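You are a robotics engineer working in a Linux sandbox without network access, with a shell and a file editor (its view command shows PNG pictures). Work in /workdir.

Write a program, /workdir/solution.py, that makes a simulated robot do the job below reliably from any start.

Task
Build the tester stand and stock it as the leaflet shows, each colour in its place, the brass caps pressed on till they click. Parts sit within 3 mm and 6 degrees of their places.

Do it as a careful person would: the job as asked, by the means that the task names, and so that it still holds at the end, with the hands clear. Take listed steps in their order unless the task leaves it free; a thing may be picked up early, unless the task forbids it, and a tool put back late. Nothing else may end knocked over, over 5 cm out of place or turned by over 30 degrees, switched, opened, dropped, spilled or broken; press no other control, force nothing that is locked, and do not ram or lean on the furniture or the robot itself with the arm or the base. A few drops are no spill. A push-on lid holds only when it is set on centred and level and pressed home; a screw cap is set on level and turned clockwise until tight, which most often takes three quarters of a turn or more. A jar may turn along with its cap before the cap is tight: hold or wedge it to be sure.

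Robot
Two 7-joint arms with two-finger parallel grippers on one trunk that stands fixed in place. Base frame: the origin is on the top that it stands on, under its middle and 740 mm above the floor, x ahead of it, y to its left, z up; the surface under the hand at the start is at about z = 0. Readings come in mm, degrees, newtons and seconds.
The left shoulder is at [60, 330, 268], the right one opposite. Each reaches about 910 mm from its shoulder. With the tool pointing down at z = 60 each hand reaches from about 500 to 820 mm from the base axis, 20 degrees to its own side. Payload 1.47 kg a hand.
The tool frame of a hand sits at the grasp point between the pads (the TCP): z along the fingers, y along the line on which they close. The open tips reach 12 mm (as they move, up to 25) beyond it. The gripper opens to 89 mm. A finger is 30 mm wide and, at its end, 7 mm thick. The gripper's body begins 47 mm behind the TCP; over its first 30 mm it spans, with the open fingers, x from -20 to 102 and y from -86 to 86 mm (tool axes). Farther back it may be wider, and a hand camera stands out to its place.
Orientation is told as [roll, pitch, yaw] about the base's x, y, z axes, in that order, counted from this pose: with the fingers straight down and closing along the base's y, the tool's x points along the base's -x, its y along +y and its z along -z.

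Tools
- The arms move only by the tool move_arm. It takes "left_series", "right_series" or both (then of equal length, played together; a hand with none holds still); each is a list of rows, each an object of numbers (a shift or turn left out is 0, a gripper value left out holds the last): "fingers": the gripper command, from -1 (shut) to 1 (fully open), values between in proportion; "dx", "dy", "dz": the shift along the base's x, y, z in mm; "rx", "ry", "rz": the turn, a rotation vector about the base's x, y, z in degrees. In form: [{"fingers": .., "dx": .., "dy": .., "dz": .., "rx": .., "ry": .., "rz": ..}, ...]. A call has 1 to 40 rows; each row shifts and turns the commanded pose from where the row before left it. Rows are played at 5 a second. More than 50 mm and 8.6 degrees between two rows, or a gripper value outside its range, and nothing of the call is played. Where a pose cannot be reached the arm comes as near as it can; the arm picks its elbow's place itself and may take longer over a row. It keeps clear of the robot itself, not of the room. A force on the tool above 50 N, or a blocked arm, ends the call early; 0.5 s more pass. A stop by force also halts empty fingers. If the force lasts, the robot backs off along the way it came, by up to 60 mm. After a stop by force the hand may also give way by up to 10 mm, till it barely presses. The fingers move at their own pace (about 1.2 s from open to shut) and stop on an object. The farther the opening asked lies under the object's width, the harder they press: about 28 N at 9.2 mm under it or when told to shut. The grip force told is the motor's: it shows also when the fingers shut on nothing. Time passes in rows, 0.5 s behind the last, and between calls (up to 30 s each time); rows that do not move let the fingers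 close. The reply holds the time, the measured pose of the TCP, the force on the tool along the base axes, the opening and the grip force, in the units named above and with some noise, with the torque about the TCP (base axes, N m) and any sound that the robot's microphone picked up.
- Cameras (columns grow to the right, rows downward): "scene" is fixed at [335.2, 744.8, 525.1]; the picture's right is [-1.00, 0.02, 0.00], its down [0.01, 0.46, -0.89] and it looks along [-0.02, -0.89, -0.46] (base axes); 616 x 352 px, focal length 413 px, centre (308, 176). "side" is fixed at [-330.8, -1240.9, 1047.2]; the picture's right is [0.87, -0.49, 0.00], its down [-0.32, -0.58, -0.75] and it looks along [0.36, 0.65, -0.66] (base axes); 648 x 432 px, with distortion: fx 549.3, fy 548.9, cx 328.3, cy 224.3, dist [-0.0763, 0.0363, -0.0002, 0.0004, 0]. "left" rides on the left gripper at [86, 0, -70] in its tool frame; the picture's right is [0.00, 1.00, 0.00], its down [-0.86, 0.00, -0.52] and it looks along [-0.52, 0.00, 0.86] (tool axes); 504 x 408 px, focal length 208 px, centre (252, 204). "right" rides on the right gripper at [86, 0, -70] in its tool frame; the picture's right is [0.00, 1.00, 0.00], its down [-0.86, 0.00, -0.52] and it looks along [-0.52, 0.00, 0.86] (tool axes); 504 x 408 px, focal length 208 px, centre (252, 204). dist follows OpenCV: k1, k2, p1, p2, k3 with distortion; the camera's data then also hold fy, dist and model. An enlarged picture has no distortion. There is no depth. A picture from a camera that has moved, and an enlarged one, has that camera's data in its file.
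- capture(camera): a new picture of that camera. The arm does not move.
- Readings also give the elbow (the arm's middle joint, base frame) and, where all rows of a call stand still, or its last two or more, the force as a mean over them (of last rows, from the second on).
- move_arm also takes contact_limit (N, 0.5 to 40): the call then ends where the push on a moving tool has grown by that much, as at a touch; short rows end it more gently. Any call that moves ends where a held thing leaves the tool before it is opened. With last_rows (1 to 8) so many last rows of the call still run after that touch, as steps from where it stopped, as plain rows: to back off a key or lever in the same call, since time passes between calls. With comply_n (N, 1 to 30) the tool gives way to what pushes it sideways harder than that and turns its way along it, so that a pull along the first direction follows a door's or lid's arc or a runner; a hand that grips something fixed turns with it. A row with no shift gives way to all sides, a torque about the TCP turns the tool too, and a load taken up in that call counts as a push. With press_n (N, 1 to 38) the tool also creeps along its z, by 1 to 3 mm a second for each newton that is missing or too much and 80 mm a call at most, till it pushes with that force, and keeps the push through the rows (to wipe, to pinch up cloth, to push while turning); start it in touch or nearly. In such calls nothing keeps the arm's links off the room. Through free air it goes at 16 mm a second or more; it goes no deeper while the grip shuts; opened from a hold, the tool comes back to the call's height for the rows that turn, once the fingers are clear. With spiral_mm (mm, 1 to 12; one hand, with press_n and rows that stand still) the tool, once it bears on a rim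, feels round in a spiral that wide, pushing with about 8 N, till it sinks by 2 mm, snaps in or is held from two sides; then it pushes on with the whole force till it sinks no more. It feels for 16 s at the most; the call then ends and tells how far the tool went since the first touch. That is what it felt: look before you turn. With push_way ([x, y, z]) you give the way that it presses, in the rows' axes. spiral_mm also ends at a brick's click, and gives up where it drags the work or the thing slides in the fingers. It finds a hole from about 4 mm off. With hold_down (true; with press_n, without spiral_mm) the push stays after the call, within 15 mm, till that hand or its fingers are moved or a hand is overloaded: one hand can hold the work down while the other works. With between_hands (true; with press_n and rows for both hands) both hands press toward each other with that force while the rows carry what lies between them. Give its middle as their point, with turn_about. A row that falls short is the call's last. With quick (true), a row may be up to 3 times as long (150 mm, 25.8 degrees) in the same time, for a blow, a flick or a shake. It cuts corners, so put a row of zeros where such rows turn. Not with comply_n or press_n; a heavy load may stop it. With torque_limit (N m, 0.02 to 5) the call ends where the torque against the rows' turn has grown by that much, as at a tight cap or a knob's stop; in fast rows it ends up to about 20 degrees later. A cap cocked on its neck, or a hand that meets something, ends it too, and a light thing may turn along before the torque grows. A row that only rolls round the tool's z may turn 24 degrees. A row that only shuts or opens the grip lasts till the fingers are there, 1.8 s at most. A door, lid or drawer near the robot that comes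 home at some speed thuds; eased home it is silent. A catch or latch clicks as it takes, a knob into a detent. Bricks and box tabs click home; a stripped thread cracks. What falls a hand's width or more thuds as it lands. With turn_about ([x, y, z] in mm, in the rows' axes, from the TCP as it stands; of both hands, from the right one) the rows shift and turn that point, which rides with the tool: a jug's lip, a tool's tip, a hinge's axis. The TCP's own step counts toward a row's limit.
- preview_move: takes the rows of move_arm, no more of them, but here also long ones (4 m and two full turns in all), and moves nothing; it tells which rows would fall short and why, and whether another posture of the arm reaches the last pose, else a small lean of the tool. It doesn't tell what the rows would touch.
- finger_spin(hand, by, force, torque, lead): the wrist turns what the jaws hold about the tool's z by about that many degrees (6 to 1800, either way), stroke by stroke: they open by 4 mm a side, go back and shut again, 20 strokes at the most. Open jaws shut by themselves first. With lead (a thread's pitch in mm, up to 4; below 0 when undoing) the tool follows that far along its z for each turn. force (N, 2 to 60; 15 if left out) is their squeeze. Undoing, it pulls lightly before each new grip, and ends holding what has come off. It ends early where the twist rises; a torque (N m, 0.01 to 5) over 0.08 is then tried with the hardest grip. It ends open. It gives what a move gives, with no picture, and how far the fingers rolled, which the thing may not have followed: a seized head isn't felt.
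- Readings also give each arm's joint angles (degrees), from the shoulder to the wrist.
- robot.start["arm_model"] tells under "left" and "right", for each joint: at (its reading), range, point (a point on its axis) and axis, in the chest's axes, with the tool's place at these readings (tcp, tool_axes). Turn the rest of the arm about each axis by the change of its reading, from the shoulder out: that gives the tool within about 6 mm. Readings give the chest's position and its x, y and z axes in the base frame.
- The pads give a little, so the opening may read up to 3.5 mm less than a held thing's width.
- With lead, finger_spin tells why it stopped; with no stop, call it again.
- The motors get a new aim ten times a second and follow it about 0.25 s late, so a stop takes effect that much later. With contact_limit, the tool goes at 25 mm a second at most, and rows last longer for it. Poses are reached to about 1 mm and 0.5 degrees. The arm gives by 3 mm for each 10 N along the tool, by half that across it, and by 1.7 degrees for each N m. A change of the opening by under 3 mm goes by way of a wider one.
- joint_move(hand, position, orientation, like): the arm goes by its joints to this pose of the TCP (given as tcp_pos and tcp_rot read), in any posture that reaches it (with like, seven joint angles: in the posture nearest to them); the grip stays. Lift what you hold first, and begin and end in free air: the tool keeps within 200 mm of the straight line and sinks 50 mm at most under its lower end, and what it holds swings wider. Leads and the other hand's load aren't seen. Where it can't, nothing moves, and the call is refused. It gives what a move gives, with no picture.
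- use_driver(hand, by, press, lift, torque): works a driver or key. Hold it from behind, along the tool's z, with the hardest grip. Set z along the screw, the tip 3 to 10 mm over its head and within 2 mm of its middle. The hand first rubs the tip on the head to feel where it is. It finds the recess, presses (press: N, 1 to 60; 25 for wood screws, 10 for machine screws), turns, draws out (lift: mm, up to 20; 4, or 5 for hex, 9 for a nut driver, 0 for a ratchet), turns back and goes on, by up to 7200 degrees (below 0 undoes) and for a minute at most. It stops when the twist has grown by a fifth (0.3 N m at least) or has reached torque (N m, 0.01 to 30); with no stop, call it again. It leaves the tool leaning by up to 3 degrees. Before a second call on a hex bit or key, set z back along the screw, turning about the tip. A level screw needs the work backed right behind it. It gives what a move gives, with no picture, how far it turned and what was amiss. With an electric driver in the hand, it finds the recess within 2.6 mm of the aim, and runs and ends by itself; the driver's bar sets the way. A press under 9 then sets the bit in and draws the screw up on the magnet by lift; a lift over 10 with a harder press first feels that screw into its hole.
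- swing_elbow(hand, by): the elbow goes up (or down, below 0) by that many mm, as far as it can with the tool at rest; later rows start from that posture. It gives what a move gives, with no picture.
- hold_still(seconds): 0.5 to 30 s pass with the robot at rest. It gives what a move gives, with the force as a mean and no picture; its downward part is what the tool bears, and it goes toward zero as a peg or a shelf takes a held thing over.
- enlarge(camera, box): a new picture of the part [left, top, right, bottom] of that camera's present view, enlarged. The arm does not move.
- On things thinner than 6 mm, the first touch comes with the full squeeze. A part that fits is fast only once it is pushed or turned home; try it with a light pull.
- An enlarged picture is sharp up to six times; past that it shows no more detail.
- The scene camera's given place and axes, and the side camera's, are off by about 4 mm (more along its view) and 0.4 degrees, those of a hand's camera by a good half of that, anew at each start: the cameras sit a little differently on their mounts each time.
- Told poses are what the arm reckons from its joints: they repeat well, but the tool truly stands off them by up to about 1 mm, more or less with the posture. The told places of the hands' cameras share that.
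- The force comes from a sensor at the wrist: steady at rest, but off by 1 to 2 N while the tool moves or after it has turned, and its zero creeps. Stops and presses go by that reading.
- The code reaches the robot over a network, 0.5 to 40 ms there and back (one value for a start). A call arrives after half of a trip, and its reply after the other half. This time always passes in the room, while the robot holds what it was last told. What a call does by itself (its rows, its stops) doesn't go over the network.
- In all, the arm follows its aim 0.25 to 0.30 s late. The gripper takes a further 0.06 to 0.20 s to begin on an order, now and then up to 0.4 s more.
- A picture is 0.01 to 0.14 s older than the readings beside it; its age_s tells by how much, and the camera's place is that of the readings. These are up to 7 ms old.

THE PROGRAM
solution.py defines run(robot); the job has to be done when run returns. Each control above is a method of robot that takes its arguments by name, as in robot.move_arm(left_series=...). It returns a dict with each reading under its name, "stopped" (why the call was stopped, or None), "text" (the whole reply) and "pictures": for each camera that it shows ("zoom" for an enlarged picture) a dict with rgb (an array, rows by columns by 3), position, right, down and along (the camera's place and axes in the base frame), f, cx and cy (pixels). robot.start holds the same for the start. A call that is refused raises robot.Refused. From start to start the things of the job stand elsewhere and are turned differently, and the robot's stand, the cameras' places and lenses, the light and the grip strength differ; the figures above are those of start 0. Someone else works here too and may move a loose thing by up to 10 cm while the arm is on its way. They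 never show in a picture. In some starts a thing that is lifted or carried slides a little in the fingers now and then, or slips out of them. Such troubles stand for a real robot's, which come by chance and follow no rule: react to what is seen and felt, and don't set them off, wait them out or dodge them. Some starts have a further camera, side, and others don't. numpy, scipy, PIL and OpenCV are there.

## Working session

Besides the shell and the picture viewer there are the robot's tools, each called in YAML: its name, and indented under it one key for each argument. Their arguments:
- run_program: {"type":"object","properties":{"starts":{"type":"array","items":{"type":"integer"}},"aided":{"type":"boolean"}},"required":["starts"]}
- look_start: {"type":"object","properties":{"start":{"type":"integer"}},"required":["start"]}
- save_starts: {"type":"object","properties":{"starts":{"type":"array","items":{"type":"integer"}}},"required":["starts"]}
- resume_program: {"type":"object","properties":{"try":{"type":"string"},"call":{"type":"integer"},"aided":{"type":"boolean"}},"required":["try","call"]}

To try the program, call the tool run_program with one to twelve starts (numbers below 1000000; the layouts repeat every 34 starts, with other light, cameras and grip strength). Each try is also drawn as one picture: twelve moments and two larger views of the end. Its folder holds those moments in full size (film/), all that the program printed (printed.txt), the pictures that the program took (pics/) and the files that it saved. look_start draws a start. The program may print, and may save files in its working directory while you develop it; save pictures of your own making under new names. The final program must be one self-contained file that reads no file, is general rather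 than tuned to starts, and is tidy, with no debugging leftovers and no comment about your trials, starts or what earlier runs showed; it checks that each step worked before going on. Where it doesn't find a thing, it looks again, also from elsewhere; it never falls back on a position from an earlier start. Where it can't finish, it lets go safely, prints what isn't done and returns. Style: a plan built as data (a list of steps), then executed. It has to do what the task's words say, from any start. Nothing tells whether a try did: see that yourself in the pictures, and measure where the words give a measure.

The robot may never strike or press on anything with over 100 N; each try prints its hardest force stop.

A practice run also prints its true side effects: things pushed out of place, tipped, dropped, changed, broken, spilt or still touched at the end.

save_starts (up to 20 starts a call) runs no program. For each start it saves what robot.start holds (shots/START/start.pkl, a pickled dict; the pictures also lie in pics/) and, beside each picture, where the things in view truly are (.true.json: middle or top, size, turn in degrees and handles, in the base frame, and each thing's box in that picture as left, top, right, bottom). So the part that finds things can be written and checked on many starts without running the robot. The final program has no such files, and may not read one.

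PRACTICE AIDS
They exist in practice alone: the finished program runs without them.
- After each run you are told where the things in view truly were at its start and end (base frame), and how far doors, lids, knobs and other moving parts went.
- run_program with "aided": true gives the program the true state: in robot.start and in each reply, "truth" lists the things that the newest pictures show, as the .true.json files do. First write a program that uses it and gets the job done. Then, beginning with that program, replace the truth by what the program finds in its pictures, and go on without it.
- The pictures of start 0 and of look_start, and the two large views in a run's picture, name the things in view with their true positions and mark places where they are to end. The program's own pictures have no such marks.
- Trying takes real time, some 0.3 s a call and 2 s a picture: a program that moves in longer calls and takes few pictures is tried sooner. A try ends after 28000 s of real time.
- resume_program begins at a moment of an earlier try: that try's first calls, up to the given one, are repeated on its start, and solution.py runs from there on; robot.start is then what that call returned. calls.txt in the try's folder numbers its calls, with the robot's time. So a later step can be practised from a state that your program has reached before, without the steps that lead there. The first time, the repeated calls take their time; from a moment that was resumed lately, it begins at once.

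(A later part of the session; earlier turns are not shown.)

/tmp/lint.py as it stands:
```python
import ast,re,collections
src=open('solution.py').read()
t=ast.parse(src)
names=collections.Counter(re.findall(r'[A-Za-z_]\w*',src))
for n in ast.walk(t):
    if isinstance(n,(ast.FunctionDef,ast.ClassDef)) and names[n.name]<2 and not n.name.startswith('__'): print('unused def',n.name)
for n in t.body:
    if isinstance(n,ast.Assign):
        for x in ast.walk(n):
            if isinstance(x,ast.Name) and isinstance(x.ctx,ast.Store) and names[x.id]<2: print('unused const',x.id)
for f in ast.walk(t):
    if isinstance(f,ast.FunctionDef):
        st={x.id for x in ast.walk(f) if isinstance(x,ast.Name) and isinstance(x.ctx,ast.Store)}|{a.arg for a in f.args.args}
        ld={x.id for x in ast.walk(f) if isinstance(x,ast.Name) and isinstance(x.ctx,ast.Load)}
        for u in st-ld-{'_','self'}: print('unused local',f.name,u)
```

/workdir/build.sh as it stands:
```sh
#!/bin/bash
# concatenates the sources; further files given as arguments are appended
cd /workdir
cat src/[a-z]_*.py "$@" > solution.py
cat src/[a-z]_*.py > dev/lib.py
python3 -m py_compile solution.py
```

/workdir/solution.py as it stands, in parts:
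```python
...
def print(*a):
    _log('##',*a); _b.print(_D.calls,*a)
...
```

```bash
cd /workdir; cat src/h_building.py; cat dev/lean.py
```

```text
# ---------------------------------------------------------------- the plan

PECKS = sorted(lattice(span(1.8, 0.9), span(0.7, 0.7), [0]), key=lambda spot: np.linalg.norm(spot * [1, 1.5, 0]))[1:]
CROSS_PECKS = [side * far * way for far in (0.9, 1.8, 2.7, 3.6) for way in np.eye(3)[1::-1] for side in (1, -1)]


class Step:
    """One part goes `depth` deep into its seat on the base.

    It rests on the parts of the steps in `bearers`; those of the steps in `lids` shut its way in.
    It is pressed home with the first of `forces`; with the others in turn, if it has to click.
    Where it catches on a bearer, it is set on anew at each of the `pecks`, given in the tool's frame.
    Once home it is lifted by `relief` for a moment, so that bearers that it has tipped stand up again.
    Within `slack` of its seat it drops home when it is let go.
    """

    def __init__(self, kind, colour, seat, depth, bearers=(), forces=(8,), click=False, pecks=PECKS, relief=0):
        self.kind, self.colour, self.seat, self.depth, self.relief = kind, colour, seat, depth, relief
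        self.bearers, self.forces, self.click, self.pecks = bearers, forces, click, pecks
        self.lids, self.slack = (), min(depth / 3, 8)
        self.socket = self.thing = None
        self.clicked, self.tries, self.setbacks = False, 0, 0

    def __str__(self):
        return f"{Thing(self.kind, self.colour)} at {self.seat[0, 3]:+.0f} mm"


def leaflet_steps(colours):
    """The leaflet's steps in their order, for these colours of the columns."""
    columns = list(zip(colours, COLUMNS))
    cheeks = [Step(CHEEK, None, shift(x, 26, 10) @ turn(z=90), 16) for x in (-132, 132)]
    shelf = Step(SHELF, None, shift(0, 26, 70), 20, cheeks)
    bottles = [Step(BOTTLE, colour, shift(x, 26, 75), 15, [shelf]) for colour, x in columns]
    jars = [Step(JAR, colour, shift(x, -32, 10), 16) for colour, x in columns]
    plates = [Step(PLATE, colour, shift(x, -72, 10), 16) for colour, x in columns]
    posts = [Step(POST, None, shift(x, 70, 10), 16) for x in (-110, 110)]
    sign = Step(SIGN, None, shift(0, 70, 166), 66, posts, pecks=CROSS_PECKS, relief=3)
    caps = sign.lids = [Step(CAP, None, shift(z=212) @ post.seat, 10, [post], (8, 13, 18), True) for post in posts]
    return [*cheeks, shelf, *bottles, *jars, *plates, *posts, sign, *caps]


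# ---------------------------------------------------------------- keeping track of the table


class Surveyor(Planner):
    """Knows the things of the job and where their seats are."""

    def __init__(self, robot):
        super().__init__(robot)
        self.base, self.leaflet, self.rack, self.board = (Thing(kind) for kind in (BASE, LEAFLET, RACK, BOARD))
        layout = leaflet_steps(COLOURS)
        self.seats = [Socket(step.kind, self.base, step.seat) for step in layout]
        self.sockets = [Socket(kind, self.rack, T) for kind, T, _ in RACK_PLACES] + self.seats
        self.parts = sorted((Thing(step.kind, step.colour) for step in layout),
                            key=lambda part: all(part.kind is not kind for kind, *_ in RACK_PLACES))
        self.things = [self.base, self.leaflet, self.rack, self.board, *self.parts]
        self.locked, self.movable = [], self.parts

    def missing(self):
        return [thing for thing in self.things if thing.pose is None]

    def find(self, things, views):
        """Searches the views for those of the things that have no pose."""
        for thing in things:
            if thing.pose is None and thing not in self.locked:
                fit = self.search(thing, views)
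                if fit and convincing(fit) and fit.count > len(thing.kind.edges) / 8:
                    self.settle(thing, fit.pose)
                    self.track(thing, views)

    def refresh(self, views):
        """Searches the views for what is lost, and for what is not at its place any more."""
        if views:
            self.find(self.things, views)
            gone = []
            for thing in self.resting(*self.locked):
                if thing.pose is not None and self.gone(thing, views):
                    self.settle(thing, None)
                    gone.append(thing)
            self.find(gone, views)

    def examine(self, thing):
        """Looks at a part closely from all round, to be sure how it lies."""
        views = self.look_round(thing.middle(), max(90, thing.kind.radius + 30))
        if views:
            poses = [fit.pose for fit in (self.near_fit(thing, views), self.search(thing, views)) if fit]
            fits = [self.tried(thing, views, T @ way) for T in poses for way in (np.eye(4), thing.kind.flip)]
            fit = max(fits, key=merit)
            self.settle(thing, fit.pose if plausible(fit) else None)
            if thing.pose is not None:
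                self.track(thing, views)
            self.refresh(views)
        thing.doubtful = thing.pose is None

    def survey(self):
        """Finds everything on the table, and gives the steps that the leaflet shows."""
        flat, views, colours = [self.base, self.rack, self.board], [], None
        self.keep_out = fences(680, -520, 520) + [UNSEEN]
        for again in range(3):
            views += self.sweep(UNSEEN_TOP + 30, bool(again))
            for arm in self.arms.values():
                arm.cast = colour_cast([arm.wide["rgb"]] + [view.rgb for view in views if view.arm is arm])
            for count in (1, 4):
                self.find(self.things[:count], views)
                self.calibrate(flat, views)
            self.find(self.parts, views)
            colours = self.leaflet.pose is not None and self.read_leaflet(self.leaflet, views)
            if colours and not self.missing():
                break
        if not colours or self.base.pose is None:
            raise Setback("the base is not found" if colours else "the leaflet cannot be read")
        sides = [thing.middle()[1] for thing in self.resting()]
        self.keep_out = fences(self.leaflet.pose[0, 3] + 241, min(sides) - 120, max(sides) + 120)
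        for arm in reversed(self.arms.values()):
            handiest = min((thing for thing in flat if thing.pose is not None),
                           key=lambda thing: remoteness(arm, thing.middle()) - 130 * (thing is self.base))
            views += self.circle(arm, handiest.middle())
        self.calibrate(flat, views)
        for thing in self.resting():
            thing.doubtful = not thing.upright()
        steps = leaflet_steps(colours)
        for step, socket in zip(steps, self.seats):
            step.socket = socket
        return steps

    def seat(self, step):
        """Where the part has to end, given how the base and the bearers really stand."""
        T = step.socket.pose()
        if len(step.bearers) == 1:
            bearer, = step.bearers
            drawn = bearer.socket.pose()
            return matched(bearer.kind, bearer.thing.pose, drawn) @ inverse(drawn) @ T
        if step.bearers:
            left, right = (apply(b.thing.pose, UP * b.kind.corners[:, 2].max()) for b in step.bearers)
            return pose([*(left + right)[:2] / 2, T[2, 3]]) @ turn(z=heading(right - left))
        return T

    def suited(self, step):
        return [thing for thing in self.parts if (thing.kind, thing.colour) == (step.kind, step.colour)]

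    def undone(self, steps):
        """Notes which part sits in each seat, and gives the steps that are still to do."""
        for step in steps:
            step.thing = next((thing for thing in self.suited(step) if thing.socket is step.socket), None)
            step.clicked &= step.thing is not None
        done = [step for step in steps if step.thing and step.click == step.clicked]
        self.locked = [fast.thing for step in done for fast in ([step] if step.click else step.bearers)]
        self.movable = [thing for thing in self.parts if thing not in [step.thing for step in done]]
        return [step for step in steps if step not in done]


# ---------------------------------------------------------------- building

WIGGLES = (1.0, 1.7, 2.5, 3.3)
TRIES = 14


class Builder(Surveyor):
    """Carries out the steps."""

    def approach(self, choice, wary):
        """Brings the hand down to a thing and gives its pose; if wary, checks its neighbours too."""
        thing, arm, grasp = choice.thing, choice.arm, choice.grasp
        self.park(self.other(arm))
        self.hover(arm, choice.pick.part @ inverse(grasp.hold), choice.pick.joints)
        wide = [self.look(arm)] if wary else []
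        for other in self.resting(thing) if wary else ():
            near = not other.socket and min(solid_distance(solid, thing.middle()) for solid in other.solids()) < 160
            if near and self.gone(other, wide):
                raise Setback(f"the {other} is not where it was")
        views = []
        for height in (22, 0):
            views.append(self.look(arm, thing.corners()))
            if not self.follow(thing, views):
                self.settle(thing, None)
                raise Setback(f"the {thing} is not where it was")
            part = matched(thing.kind, thing.pose, choice.pick.part)
            if misfit(thing.kind, part, choice.pick.part) > 12:
                thing.doubtful = not thing.upright()
                raise Setback(f"the {thing} has moved")
            tool = part @ inverse(grasp.hold)
            free = False
            if not height and lies_flat(thing.kind, part):
                self.grope(arm, tool, grasp)
            else:
                free = self.glide(arm, shift(z=height) @ tool, 30 if height else 3,
                                  width=grasp.opening, contact_limit=8 if height else 5)
            if arm.tool[2, 3] > tool[2, 3] + height + 3:
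                thing.doubtful = not free
                thing.misses.append(tool)
                raise Setback(f"the hand does not get down to the {thing}")
        return part

    def pick(self, choice, wary):
        """Takes a thing and lifts it clear."""
        thing = choice.thing
        if not self.clasp(choice, self.approach(choice, wary)):
            thing.doubtful = True
            thing.misses.append(choice.arm.tool)
            raise Setback(f"the jaws missed the {thing}")
        aside = self.way_out(choice.arm)
        if aside is not None:
            self.glide(choice.arm, aside @ choice.arm.aim, 5, contact_limit=5)
        self.rise(choice.arm)

    def drag(self, choice):
        """Presses lightly on a thing and draws it along."""
        thing, arm = choice.thing, choice.arm
        thing.misses.clear()
        self.approach(choice, False)
        thing.doubtful = True
        self.lower(arm, 8)
        way = choice.place.part @ inverse(choice.pick.part)
        self.play(arm, np.outer([0] * 3 + [0.05] * 20, [*way[:3, 3], 0, 0, 0]), press_n=3, push_way=[0, 0, -1])
        self.ease(arm)
        self.rise(arm)
        self.jaws(arm, OPEN)
        self.settle(thing, way @ thing.pose)

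    def grope(self, arm, tool, grasp):
        """Feels for the floor beside a flat part, and lifts the tips so that they just clear it as they shut."""
        if self.glide(arm, shift(z=7) @ tool, 4, contact_limit=5):
            self.lower(arm, 14)
            self.glide(arm, shift(z=(tip_reach(grasp.opening) - tip_reach(grasp.width)) * tool[2, 2]) @ arm.tool)

    def clasp(self, choice, part):
        """Shuts the jaws on the thing, which has the pose `part`; tells whether they hold it."""
        thing, arm, grasp = choice.thing, choice.arm, choice.grasp
        self.jaws(arm, 0)
        if max(grasp.width - 3.8, 1.5) < arm.width < grasp.width + 2:
            offset = twist_between(arm.tool, arm.tool @ grasp.hold, part)
            arm.load, arm.gripped, thing.socket, thing.lost_at = thing, arm.width, None, None
            arm.hold = twisted(np.eye(4), offset * [1, 0, 1, 0, 1, 0])[0] @ grasp.hold
        return bool(arm.load)

    def hand_over(self, give, take):
        """Passes the load from the hand of the move `give` to that of the move `take`."""
        thing, giver, taker = give.thing, give.arm, take.arm
        self.travel(giver, give.place.joints)
        self.travel(taker, take.pick.joints)
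        if not self.track_load(giver, [self.look(giver), self.look(giver, thing.corners())]):
            raise Setback(f"the {thing} is not seen in the fingers")
        part = matched(thing.kind, thing.pose, take.pick.part)
        tool = part @ inverse(take.grasp.hold)
        self.glide(taker, tool @ shift(z=-STANDOFF), width=take.grasp.width + SPARE)
        if self.glide(taker, tool, 5, contact_limit=4):
            giver.load = None
            giver.load = None if self.clasp(take, part) else thing
        free = taker if giver.load else giver
        self.jaws(free, free.width + RELEASE_GAP + 1)
        self.glide(free, free.aim @ shift(z=-STANDOFF), 8)
        self.park(free)
        if giver.load:
            raise Setback(f"the {taker.hand} hand does not get hold of the {thing}")

    def glance(self, arm, step):
        """A wide and a close view of the load and its seat."""
        near = np.vstack([arm.load.corners(), apply(self.seat(step), step.kind.corners)])
        return [self.look(arm), self.look(arm, near)]

    def take_aim(self, arm, step, views):
        """Sees where the seat is; gives the tool's goal."""
        if not self.track(step.socket.holder, views[-2:]):
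            raise Setback(f"the {step.socket.holder} is not where it was")
        for bearer in (under.thing for under in step.bearers):
            fit = self.fit(bearer, self.sights(bearer, views), bearer.pose, SWAYED, bearer.pose)
            if fit.edges > 0.4:
                bearer.pose = fit.pose
            elif fit.edges < 0.3 and refuted(fit):
                raise Setback(f"the {bearer} is not where it was")
        return matched(step.kind, self.seat(step), arm.load.pose) @ inverse(arm.hold)

    def line_up(self, arm, step, slid):
        """Brings the load, which may have slid, to just above its seat; tells whether the way was free."""
        views = self.glance(arm, step)
        if slid and not self.track_load(arm, views):
            raise Setback(f"the {arm.load} is not seen in the fingers")
        if not self.glide(arm, shift(z=step.depth + 5) @ self.take_aim(arm, step, views), contact_limit=5):
            return False
        tool = self.take_aim(arm, step, views + self.glance(arm, step))
        for _ in range(3):
            if misfit(step.kind, shift(z=arm.tool[2, 3] - tool[2, 3]) @ tool @ arm.hold, arm.load.pose) < 0.6:
                break
            self.glide(arm, shift(z=step.depth + 4) @ tool @ inverse(arm.tool) @ arm.aim, contact_limit=5)
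        return True

    def lower(self, arm, distance):
        """Lets the tool down slowly, till it has gone that far or touches something."""
        rows = int(np.ceil(distance))
        for done in range(0, rows, 40):
            if self.climb(arm, [-distance / rows] * min(rows - done, 40), contact_limit=3)["stopped"]:
                return

    def proud(self, arm, step):
        return arm.load.pose[2, 3] - self.seat(step)[2, 3]

    def home(self, arm, step):
        """Whether the load is in its seat."""
        if step.click:
            return self.clicked
        aside = np.linalg.norm((arm.load.pose - self.seat(step))[:2, 3])
        return abs(self.proud(arm, step)) < step.slack and aside < 8

    def sink(self, arm, step):
        """Lowers the load into its seat and presses it home.

        Where it catches it is wiggled; over bearers, which would sway along, it is set on anew.
        """
        aim, before = arm.aim, step.depth - 2
        remedies = list(step.pecks if step.bearers else WIGGLES)
        self.lower(arm, self.proud(arm, step) + 1)
        while not (step.click and self.clicked):
            proud = self.proud(arm, step)
            if 2.5 < proud < before - 2:
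                self.push(arm, 6, int(3 + min(proud, 30) / 3))
                if step.bearers:
                    self.ease(arm)
            elif proud < step.slack or not remedies:
                break
            elif step.bearers:
                spot = apply(aim, remedies.pop(0)) - arm.aim[:3, 3]
                self.play(arm, np.c_[[2.5 * UP, spot * [1, 1, 0]], np.zeros((2, 3))])
                self.lower(arm, self.proud(arm, step) + 1)
            else:
                self.wiggle(arm, remedies.pop(0))
            before = proud
        for k, force in enumerate(step.forces):
            if -3 < self.proud(arm, step) < step.depth - 4 and not (k and self.clicked):
                self.push(arm, force, 4)
        self.ease(arm)

    def relieve(self, arm, height):
        """Takes the load's weight off its seat for a moment."""
        if height:
            self.climb(arm, [height / 2, height / 2, 0, 0, 0])
            self.lower(arm, height)

    def release(self, arm):
        arm.load = None
        self.jaws(arm, arm.width + RELEASE_GAP + 1)
        self.rise(arm)

    def put(self, arm, step, reach):
        """Carries the load to the step's seat, puts it in and lets go."""
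        thing, taken, self.clicked = arm.load, arm.hold, False
        self.hover(arm, reach.part @ inverse(arm.hold), reach.joints)
        for slid in (True, True, False, True):
            if not slid:
                arm.hold, thing.pose = taken, arm.tool @ taken
            if self.line_up(arm, step, slid):
                self.sink(arm, step)
            if not self.home(arm, step):
                self.track_load(arm, [self.look(arm), self.look(arm, thing.corners())])
            if self.home(arm, step):
                self.relieve(arm, step.relief)
                thing.pose, thing.socket, step.clicked = step.socket.pose(), step.socket, step.click
                return self.release(arm)
            tool = matched(step.kind, self.seat(step), thing.pose) @ inverse(arm.hold)
            if arm.tool[2, 3] < tool[2, 3] + step.depth - 3:
                self.glide(arm, pose([*arm.tool[:2, 3], tool[2, 3] + step.depth + 3], tool[:3, :3]), 3, contact_limit=8)
            self.rise(arm)
        thing.doubtful = True
        raise Setback(f"the {thing} does not go in")

    def confirm(self, arm, thing, step):
        """Checks by sight that the part stays in its seat, right down in it and the right way round."""
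        views = [self.look(arm), self.look(arm, thing.corners())]
        self.track(step.socket.holder, views)
        if step.clicked:
            return
        sights = self.sights(thing, views)
        fit = likeliest([self.still_fit(thing, sights), self.fit(thing, sights, shift(z=8) @ thing.pose, PROUD)], 0.15)
        turned = max((self.fit(thing, sights, fit.pose @ way, STILL) for way in (thing.kind.flip, turn(z=90))),
                     key=sharpness)
        fit = likeliest([fit, turned], 0.06)
        if plausible(fit):
            self.settle(thing, fit.pose)
        elif not self.track(thing, views):
            self.settle(thing, None)
        if thing.socket is not step.socket:
            thing.doubtful = fit is not turned or not plausible(fit)
            raise Setback(f"the {thing} is not seen in its seat")

    def set_down(self, arm, reach):
        """Carries the load to a clear spot, lowers it till it rests there and lets go."""
        thing = arm.load
        self.hover(arm, reach.part @ inverse(arm.hold), reach.joints)
        self.track_load(arm, [self.look(arm), self.look(arm, thing.corners())])
        tool = matched(thing.kind, reach.part, thing.pose) @ inverse(arm.hold)
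        if self.glide(arm, shift(z=8) @ tool, contact_limit=4):
            self.lower(arm, 10)
        self.release(arm)
        if not self.track(thing, [self.look(arm), self.look(arm, thing.corners())]):
            self.settle(thing, None)
            raise Setback(f"the {thing} does not stay where it was put")

    def carry_out(self, step):
        """Puts a part into the step's seat, or makes a move that has to come before that."""
        loose = [thing for thing in self.suited(step) if thing in self.movable and thing.pose is not None]
        for thing in loose:
            if thing.doubtful:
                self.examine(thing)
        loose = [thing for thing in loose if thing.pose is not None]
        if not step.click and any(thing.socket is step.socket for thing in loose):
            return
        if not loose or self.base.pose is None:
            raise Setback("the part or the base is not found")
        if any(lid.clicked for lid in step.lids):
            raise Setback("the way into the seat is shut")
        seat, self.whim = self.seat(step), max(step.setbacks - 1, 0)
        loose = [thing for thing in loose if any(thing in self.overhead(twin, seat) for twin in loose)] or loose
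        if any(self.uncover(step, seat, thing) for thing in loose):
            return
        nudge = first(self.nudge(thing) for thing in loose if len(thing.misses) > 2)
        if nudge:
            return self.drag(nudge)
        choices = [self.choose(thing, [thing.pose], [seat], grasps(thing.kind)) for thing in loose]
        direct = min(filter(None, choices), key=lambda choice: choice.cost, default=None)
        moves = [direct] if direct else first(self.relay(thing, seat) for thing in loose)
        if not moves:
            return self.make_way(step, seat, loose)
        self.pick(moves[0], wary=not step.setbacks)
        if not direct:
            self.hand_over(*moves)
        self.put(moves[-1].arm, step, moves[-1].place)
        self.confirm(moves[-1].arm, moves[-1].thing, step)

    def uncover(self, step, seat, thing):
        """Deals with a part that lies on the thing or over its seat; tells whether anything was done."""
        for other in self.overhead(thing, seat) + self.overhead(thing, thing.pose):
            if other in self.movable and other.doubtful:
                self.examine(other)
                return True
            choice = other in self.movable and self.removal(other, thing, seat)
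            if choice:
                self.pick(choice, not step.setbacks)
                self.set_down(choice.arm, choice.place)
                return True
        return False

    def make_way(self, step, seat, loose):
        """Stands or lays one of the step's parts better, or clears another part away, or drags the first free."""
        wary, choice = not step.setbacks, None
        for odd, thing in itertools.product((False, True), loose):
            options = not choice and self.seatable(thing, seat) and self.usable(thing, odd)
            if options:
                choice = self.detour(thing, seat, options)
        movable = [thing for thing in self.movable if thing.pose is not None]
        choice = choice or first(self.clearing(thing, seat, movable) for thing in loose)
        if choice:
            self.pick(choice, wary)
            return self.set_down(choice.arm, choice.place)
        nudge = first(self.nudge(thing) for thing in loose if not thing.socket and self.seatable(thing, seat))
        if nudge:
            return self.drag(nudge)
        for thing in loose:
            thing.doubtful = True
        raise Setback("there is no way to take the part")

    def unload(self, arm):
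        """Puts the load down at a clear spot, if the arm reaches one."""
        thing, grasp = arm.load, Grasp(0, arm.gripped, arm.gripped + RELEASE_GAP, arm.hold)
        self.rise(arm)
        self.park(self.other(arm))
        for lift, rest, spot in itertools.product((0, 5, 15), thing.kind.rests, self.clear_spots(thing)):
            goals = [shift(z=lift) @ T for goal in self.poses_at(thing, spot, rest) for T in alike(thing.kind, goal)]
            reach = self.reach(arm, thing, grasp, self.approaches(thing, grasp, goals, grasp.opening), 10)
            if reach:
                return self.set_down(arm, reach)

    def let_go(self, arm):
        """Frees the hand and lifts it; a load is first put down, at worst right where it is."""
        if arm.load:
            with contextlib.suppress(Setback):
                self.unload(arm)
        if arm.load:
            arm.load.doubtful = True
            self.glide(arm, shift(z=-arm.load.corners()[:, 2].min() - 3) @ arm.aim, contact_limit=4)
        if arm.load or arm.squeeze > 2:
            self.release(arm)
        self.rise(arm)

    def recover(self, step):
        """Frees the hands and finds out how things stand after a setback in this step, if any."""
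        for arm in self.arms.values():
            if arm.load or np.abs(arm.joints - PARKED).max() > 12:
                self.let_go(arm)
                self.jaws(arm, OPEN)
                self.refresh([self.look(arm)])
        for thing in self.missing():
            if thing.pose is None and thing.lost_at is not None:
                place, thing.lost_at = thing.lost_at * [1, 1, 0], None
                self.refresh(self.look_round(place))
        stuck = step and step.setbacks % 3 == 0
        if stuck or self.missing():
            views = self.sweep(CRUISE, True)
            for thing in self.suited(step) if stuck and views else ():
                if thing.doubtful and thing.pose is not None and not thing.socket:
                    self.settle(thing, None)
            self.refresh(views)

    def build(self, steps):
        """Does the steps in their order, till a last look all round shows that they hold."""
        upset, reviewed, last = False, False, None
        for _ in range(4 * len(steps)):
            step = None
            try:
                if upset:
                    upset = False
                    self.recover(last)
                undone = self.undone(steps)
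                due = [step for step in undone if step.kind is undone[0].kind and step.tries < TRIES]
                if due:
                    step, reviewed = min(due, key=lambda step: step.setbacks // 3), False
                    step.tries += 1
                    self.carry_out(step)
                elif undone or reviewed:
                    return
                else:
                    reviewed = True
                    self.refresh(self.look_round(self.base.middle(), 170))
            except Setback as trouble:
                print(f"{step or 'looking round'}: {trouble}")
                upset, last = True, step
                if step:
                    step.setbacks += 1

    def withdraw(self):
        """Leaves both hands empty and clear of the work."""
        for arm in self.arms.values():
            for action in (self.let_go, self.park):
                with contextlib.suppress(Setback):
                    action(arm)



# ---- experiment: leaning posts
def _truth(m, arm, tag):
    got = {}
    for cam in ('scene', arm.hand):
        r = m.robot.capture(camera=cam)
        for k, t in enumerate((lambda v: v['things'] if isinstance(v, dict) else v)(r.get('truth') or [])):
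            if any(w in t['name'] for w in ('post', 'sign', 'cap', 'base')):
                got[t['name'], tuple(np.round(t['centre']))] = t
    out = []
    for (n, _), t in got.items():
        out.append((n.split()[-1], apply(inverse(m.base.pose), np.array(t['centre'], float)).round(1).tolist(), t['tilt']))
    _log('TRUTH', tag, sorted(o for o in out if o[1][2] > 60 and abs(o[1][1] - 70) < 15 or o[0] == 'base'))
_sv = Builder.survey
def _survey(m):
    steps = _sv(m); _D.steps = steps
    return [s for s in steps if s.kind in (POST, SIGN, CAP)]
Builder.survey = _survey
_rl = Builder.relieve
def _relieve(m, arm, h):
    X = m.base.pose[:3, 0]
    if arm.load.kind is SIGN:
        _truth(m, arm, 'sign home')
        m.glide(arm, shift(z=5) @ arm.aim, 2); m.glide(arm, shift(*(4 * X)) @ arm.aim, 1)
        m.lower(arm, 5); _truth(m, arm, 'pushed')
        m.glide(arm, shift(*(-4 * X)) @ arm.aim, 1); _truth(m, arm, 'dragged back')
        _rl(m, arm, h); _truth(m, arm, 'relieved')
        _D.sign = (arm, arm.tool, arm.joints)
    if arm.load.kind is CAP:
        _truth(m, arm, 'cap home')
        if _D.steps[-2].clicked or _D.steps[-1].clicked:
            s = np.sign(apply(inverse(m.base.pose), arm.load.middle())[0])
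            for d in (4, -4, 9, -5):
                m.glide(arm, shift(*(s * d * X)) @ arm.aim, 1, contact_limit=2); _truth(m, arm, 'cap moved %d F %s' % (s * d, arm.force))
Builder.relieve = _relieve
_wd = Builder.withdraw
def _withdraw(m):
    arm, tool, joints = _D.sign
    _truth(m, arm, 'built')
    m.park(m.other(arm)); m.jaws(arm, 24)
    m.hover(arm, tool, joints); m.glide(arm, tool, 10, contact_limit=4); m.jaws(arm, 0); _truth(m, arm, 'gripped')
    m.climb(arm, [0.8, 0.8, 0, 0, 0]); _truth(m, arm, 'lifted'); m.lower(arm, 1.6); m.release(arm); _truth(m, arm, 'released')
    _wd(m)
Builder.withdraw = _withdraw
```

```bash
cd /workdir; ./build.sh; cp solution.py cand_2040.py; rm -rf dev/src_042; cp -r src dev/src_042; python3 /tmp/lint.py; awk 'length>120' solution.py; wc solution.py; diff cand_1941.py solution.py; grep -n "_log\|_D\b\|truth\|open(" solution.py; python3 -c "import solution; print(solution.run)"
```

```text
unused def run
  2478  15945 125589 solution.py
1943a1944
>     Once home it is lifted by `relief` for a moment, so that bearers that it has tipped stand up again.
1947,1948c1948,1949
<     def __init__(self, kind, colour, seat, depth, bearers=(), forces=(8,), click=False, pecks=PECKS):
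<         self.kind, self.colour, self.seat, self.depth = kind, colour, seat, depth
---
>     def __init__(self, kind, colour, seat, depth, bearers=(), forces=(8,), click=False, pecks=PECKS, relief=0):
>         self.kind, self.colour, self.seat, self.depth, self.relief = kind, colour, seat, depth, relief
1967c1968
<     sign = Step(SIGN, None, shift(0, 70, 166), 66, posts, pecks=CROSS_PECKS)
---
>     sign = Step(SIGN, None, shift(0, 70, 166), 66, posts, pecks=CROSS_PECKS, relief=3)
2261a2263,2268
>     def relieve(self, arm, height):
>         """Takes the load's weight off its seat for a moment."""
>         if height:
>             self.climb(arm, [height / 2, height / 2, 0, 0, 0])
>             self.lower(arm, height)
> 
2278a2286
>                 self.relieve(arm, step.relief)
<function run at 0x7f85333e0cc0>
```

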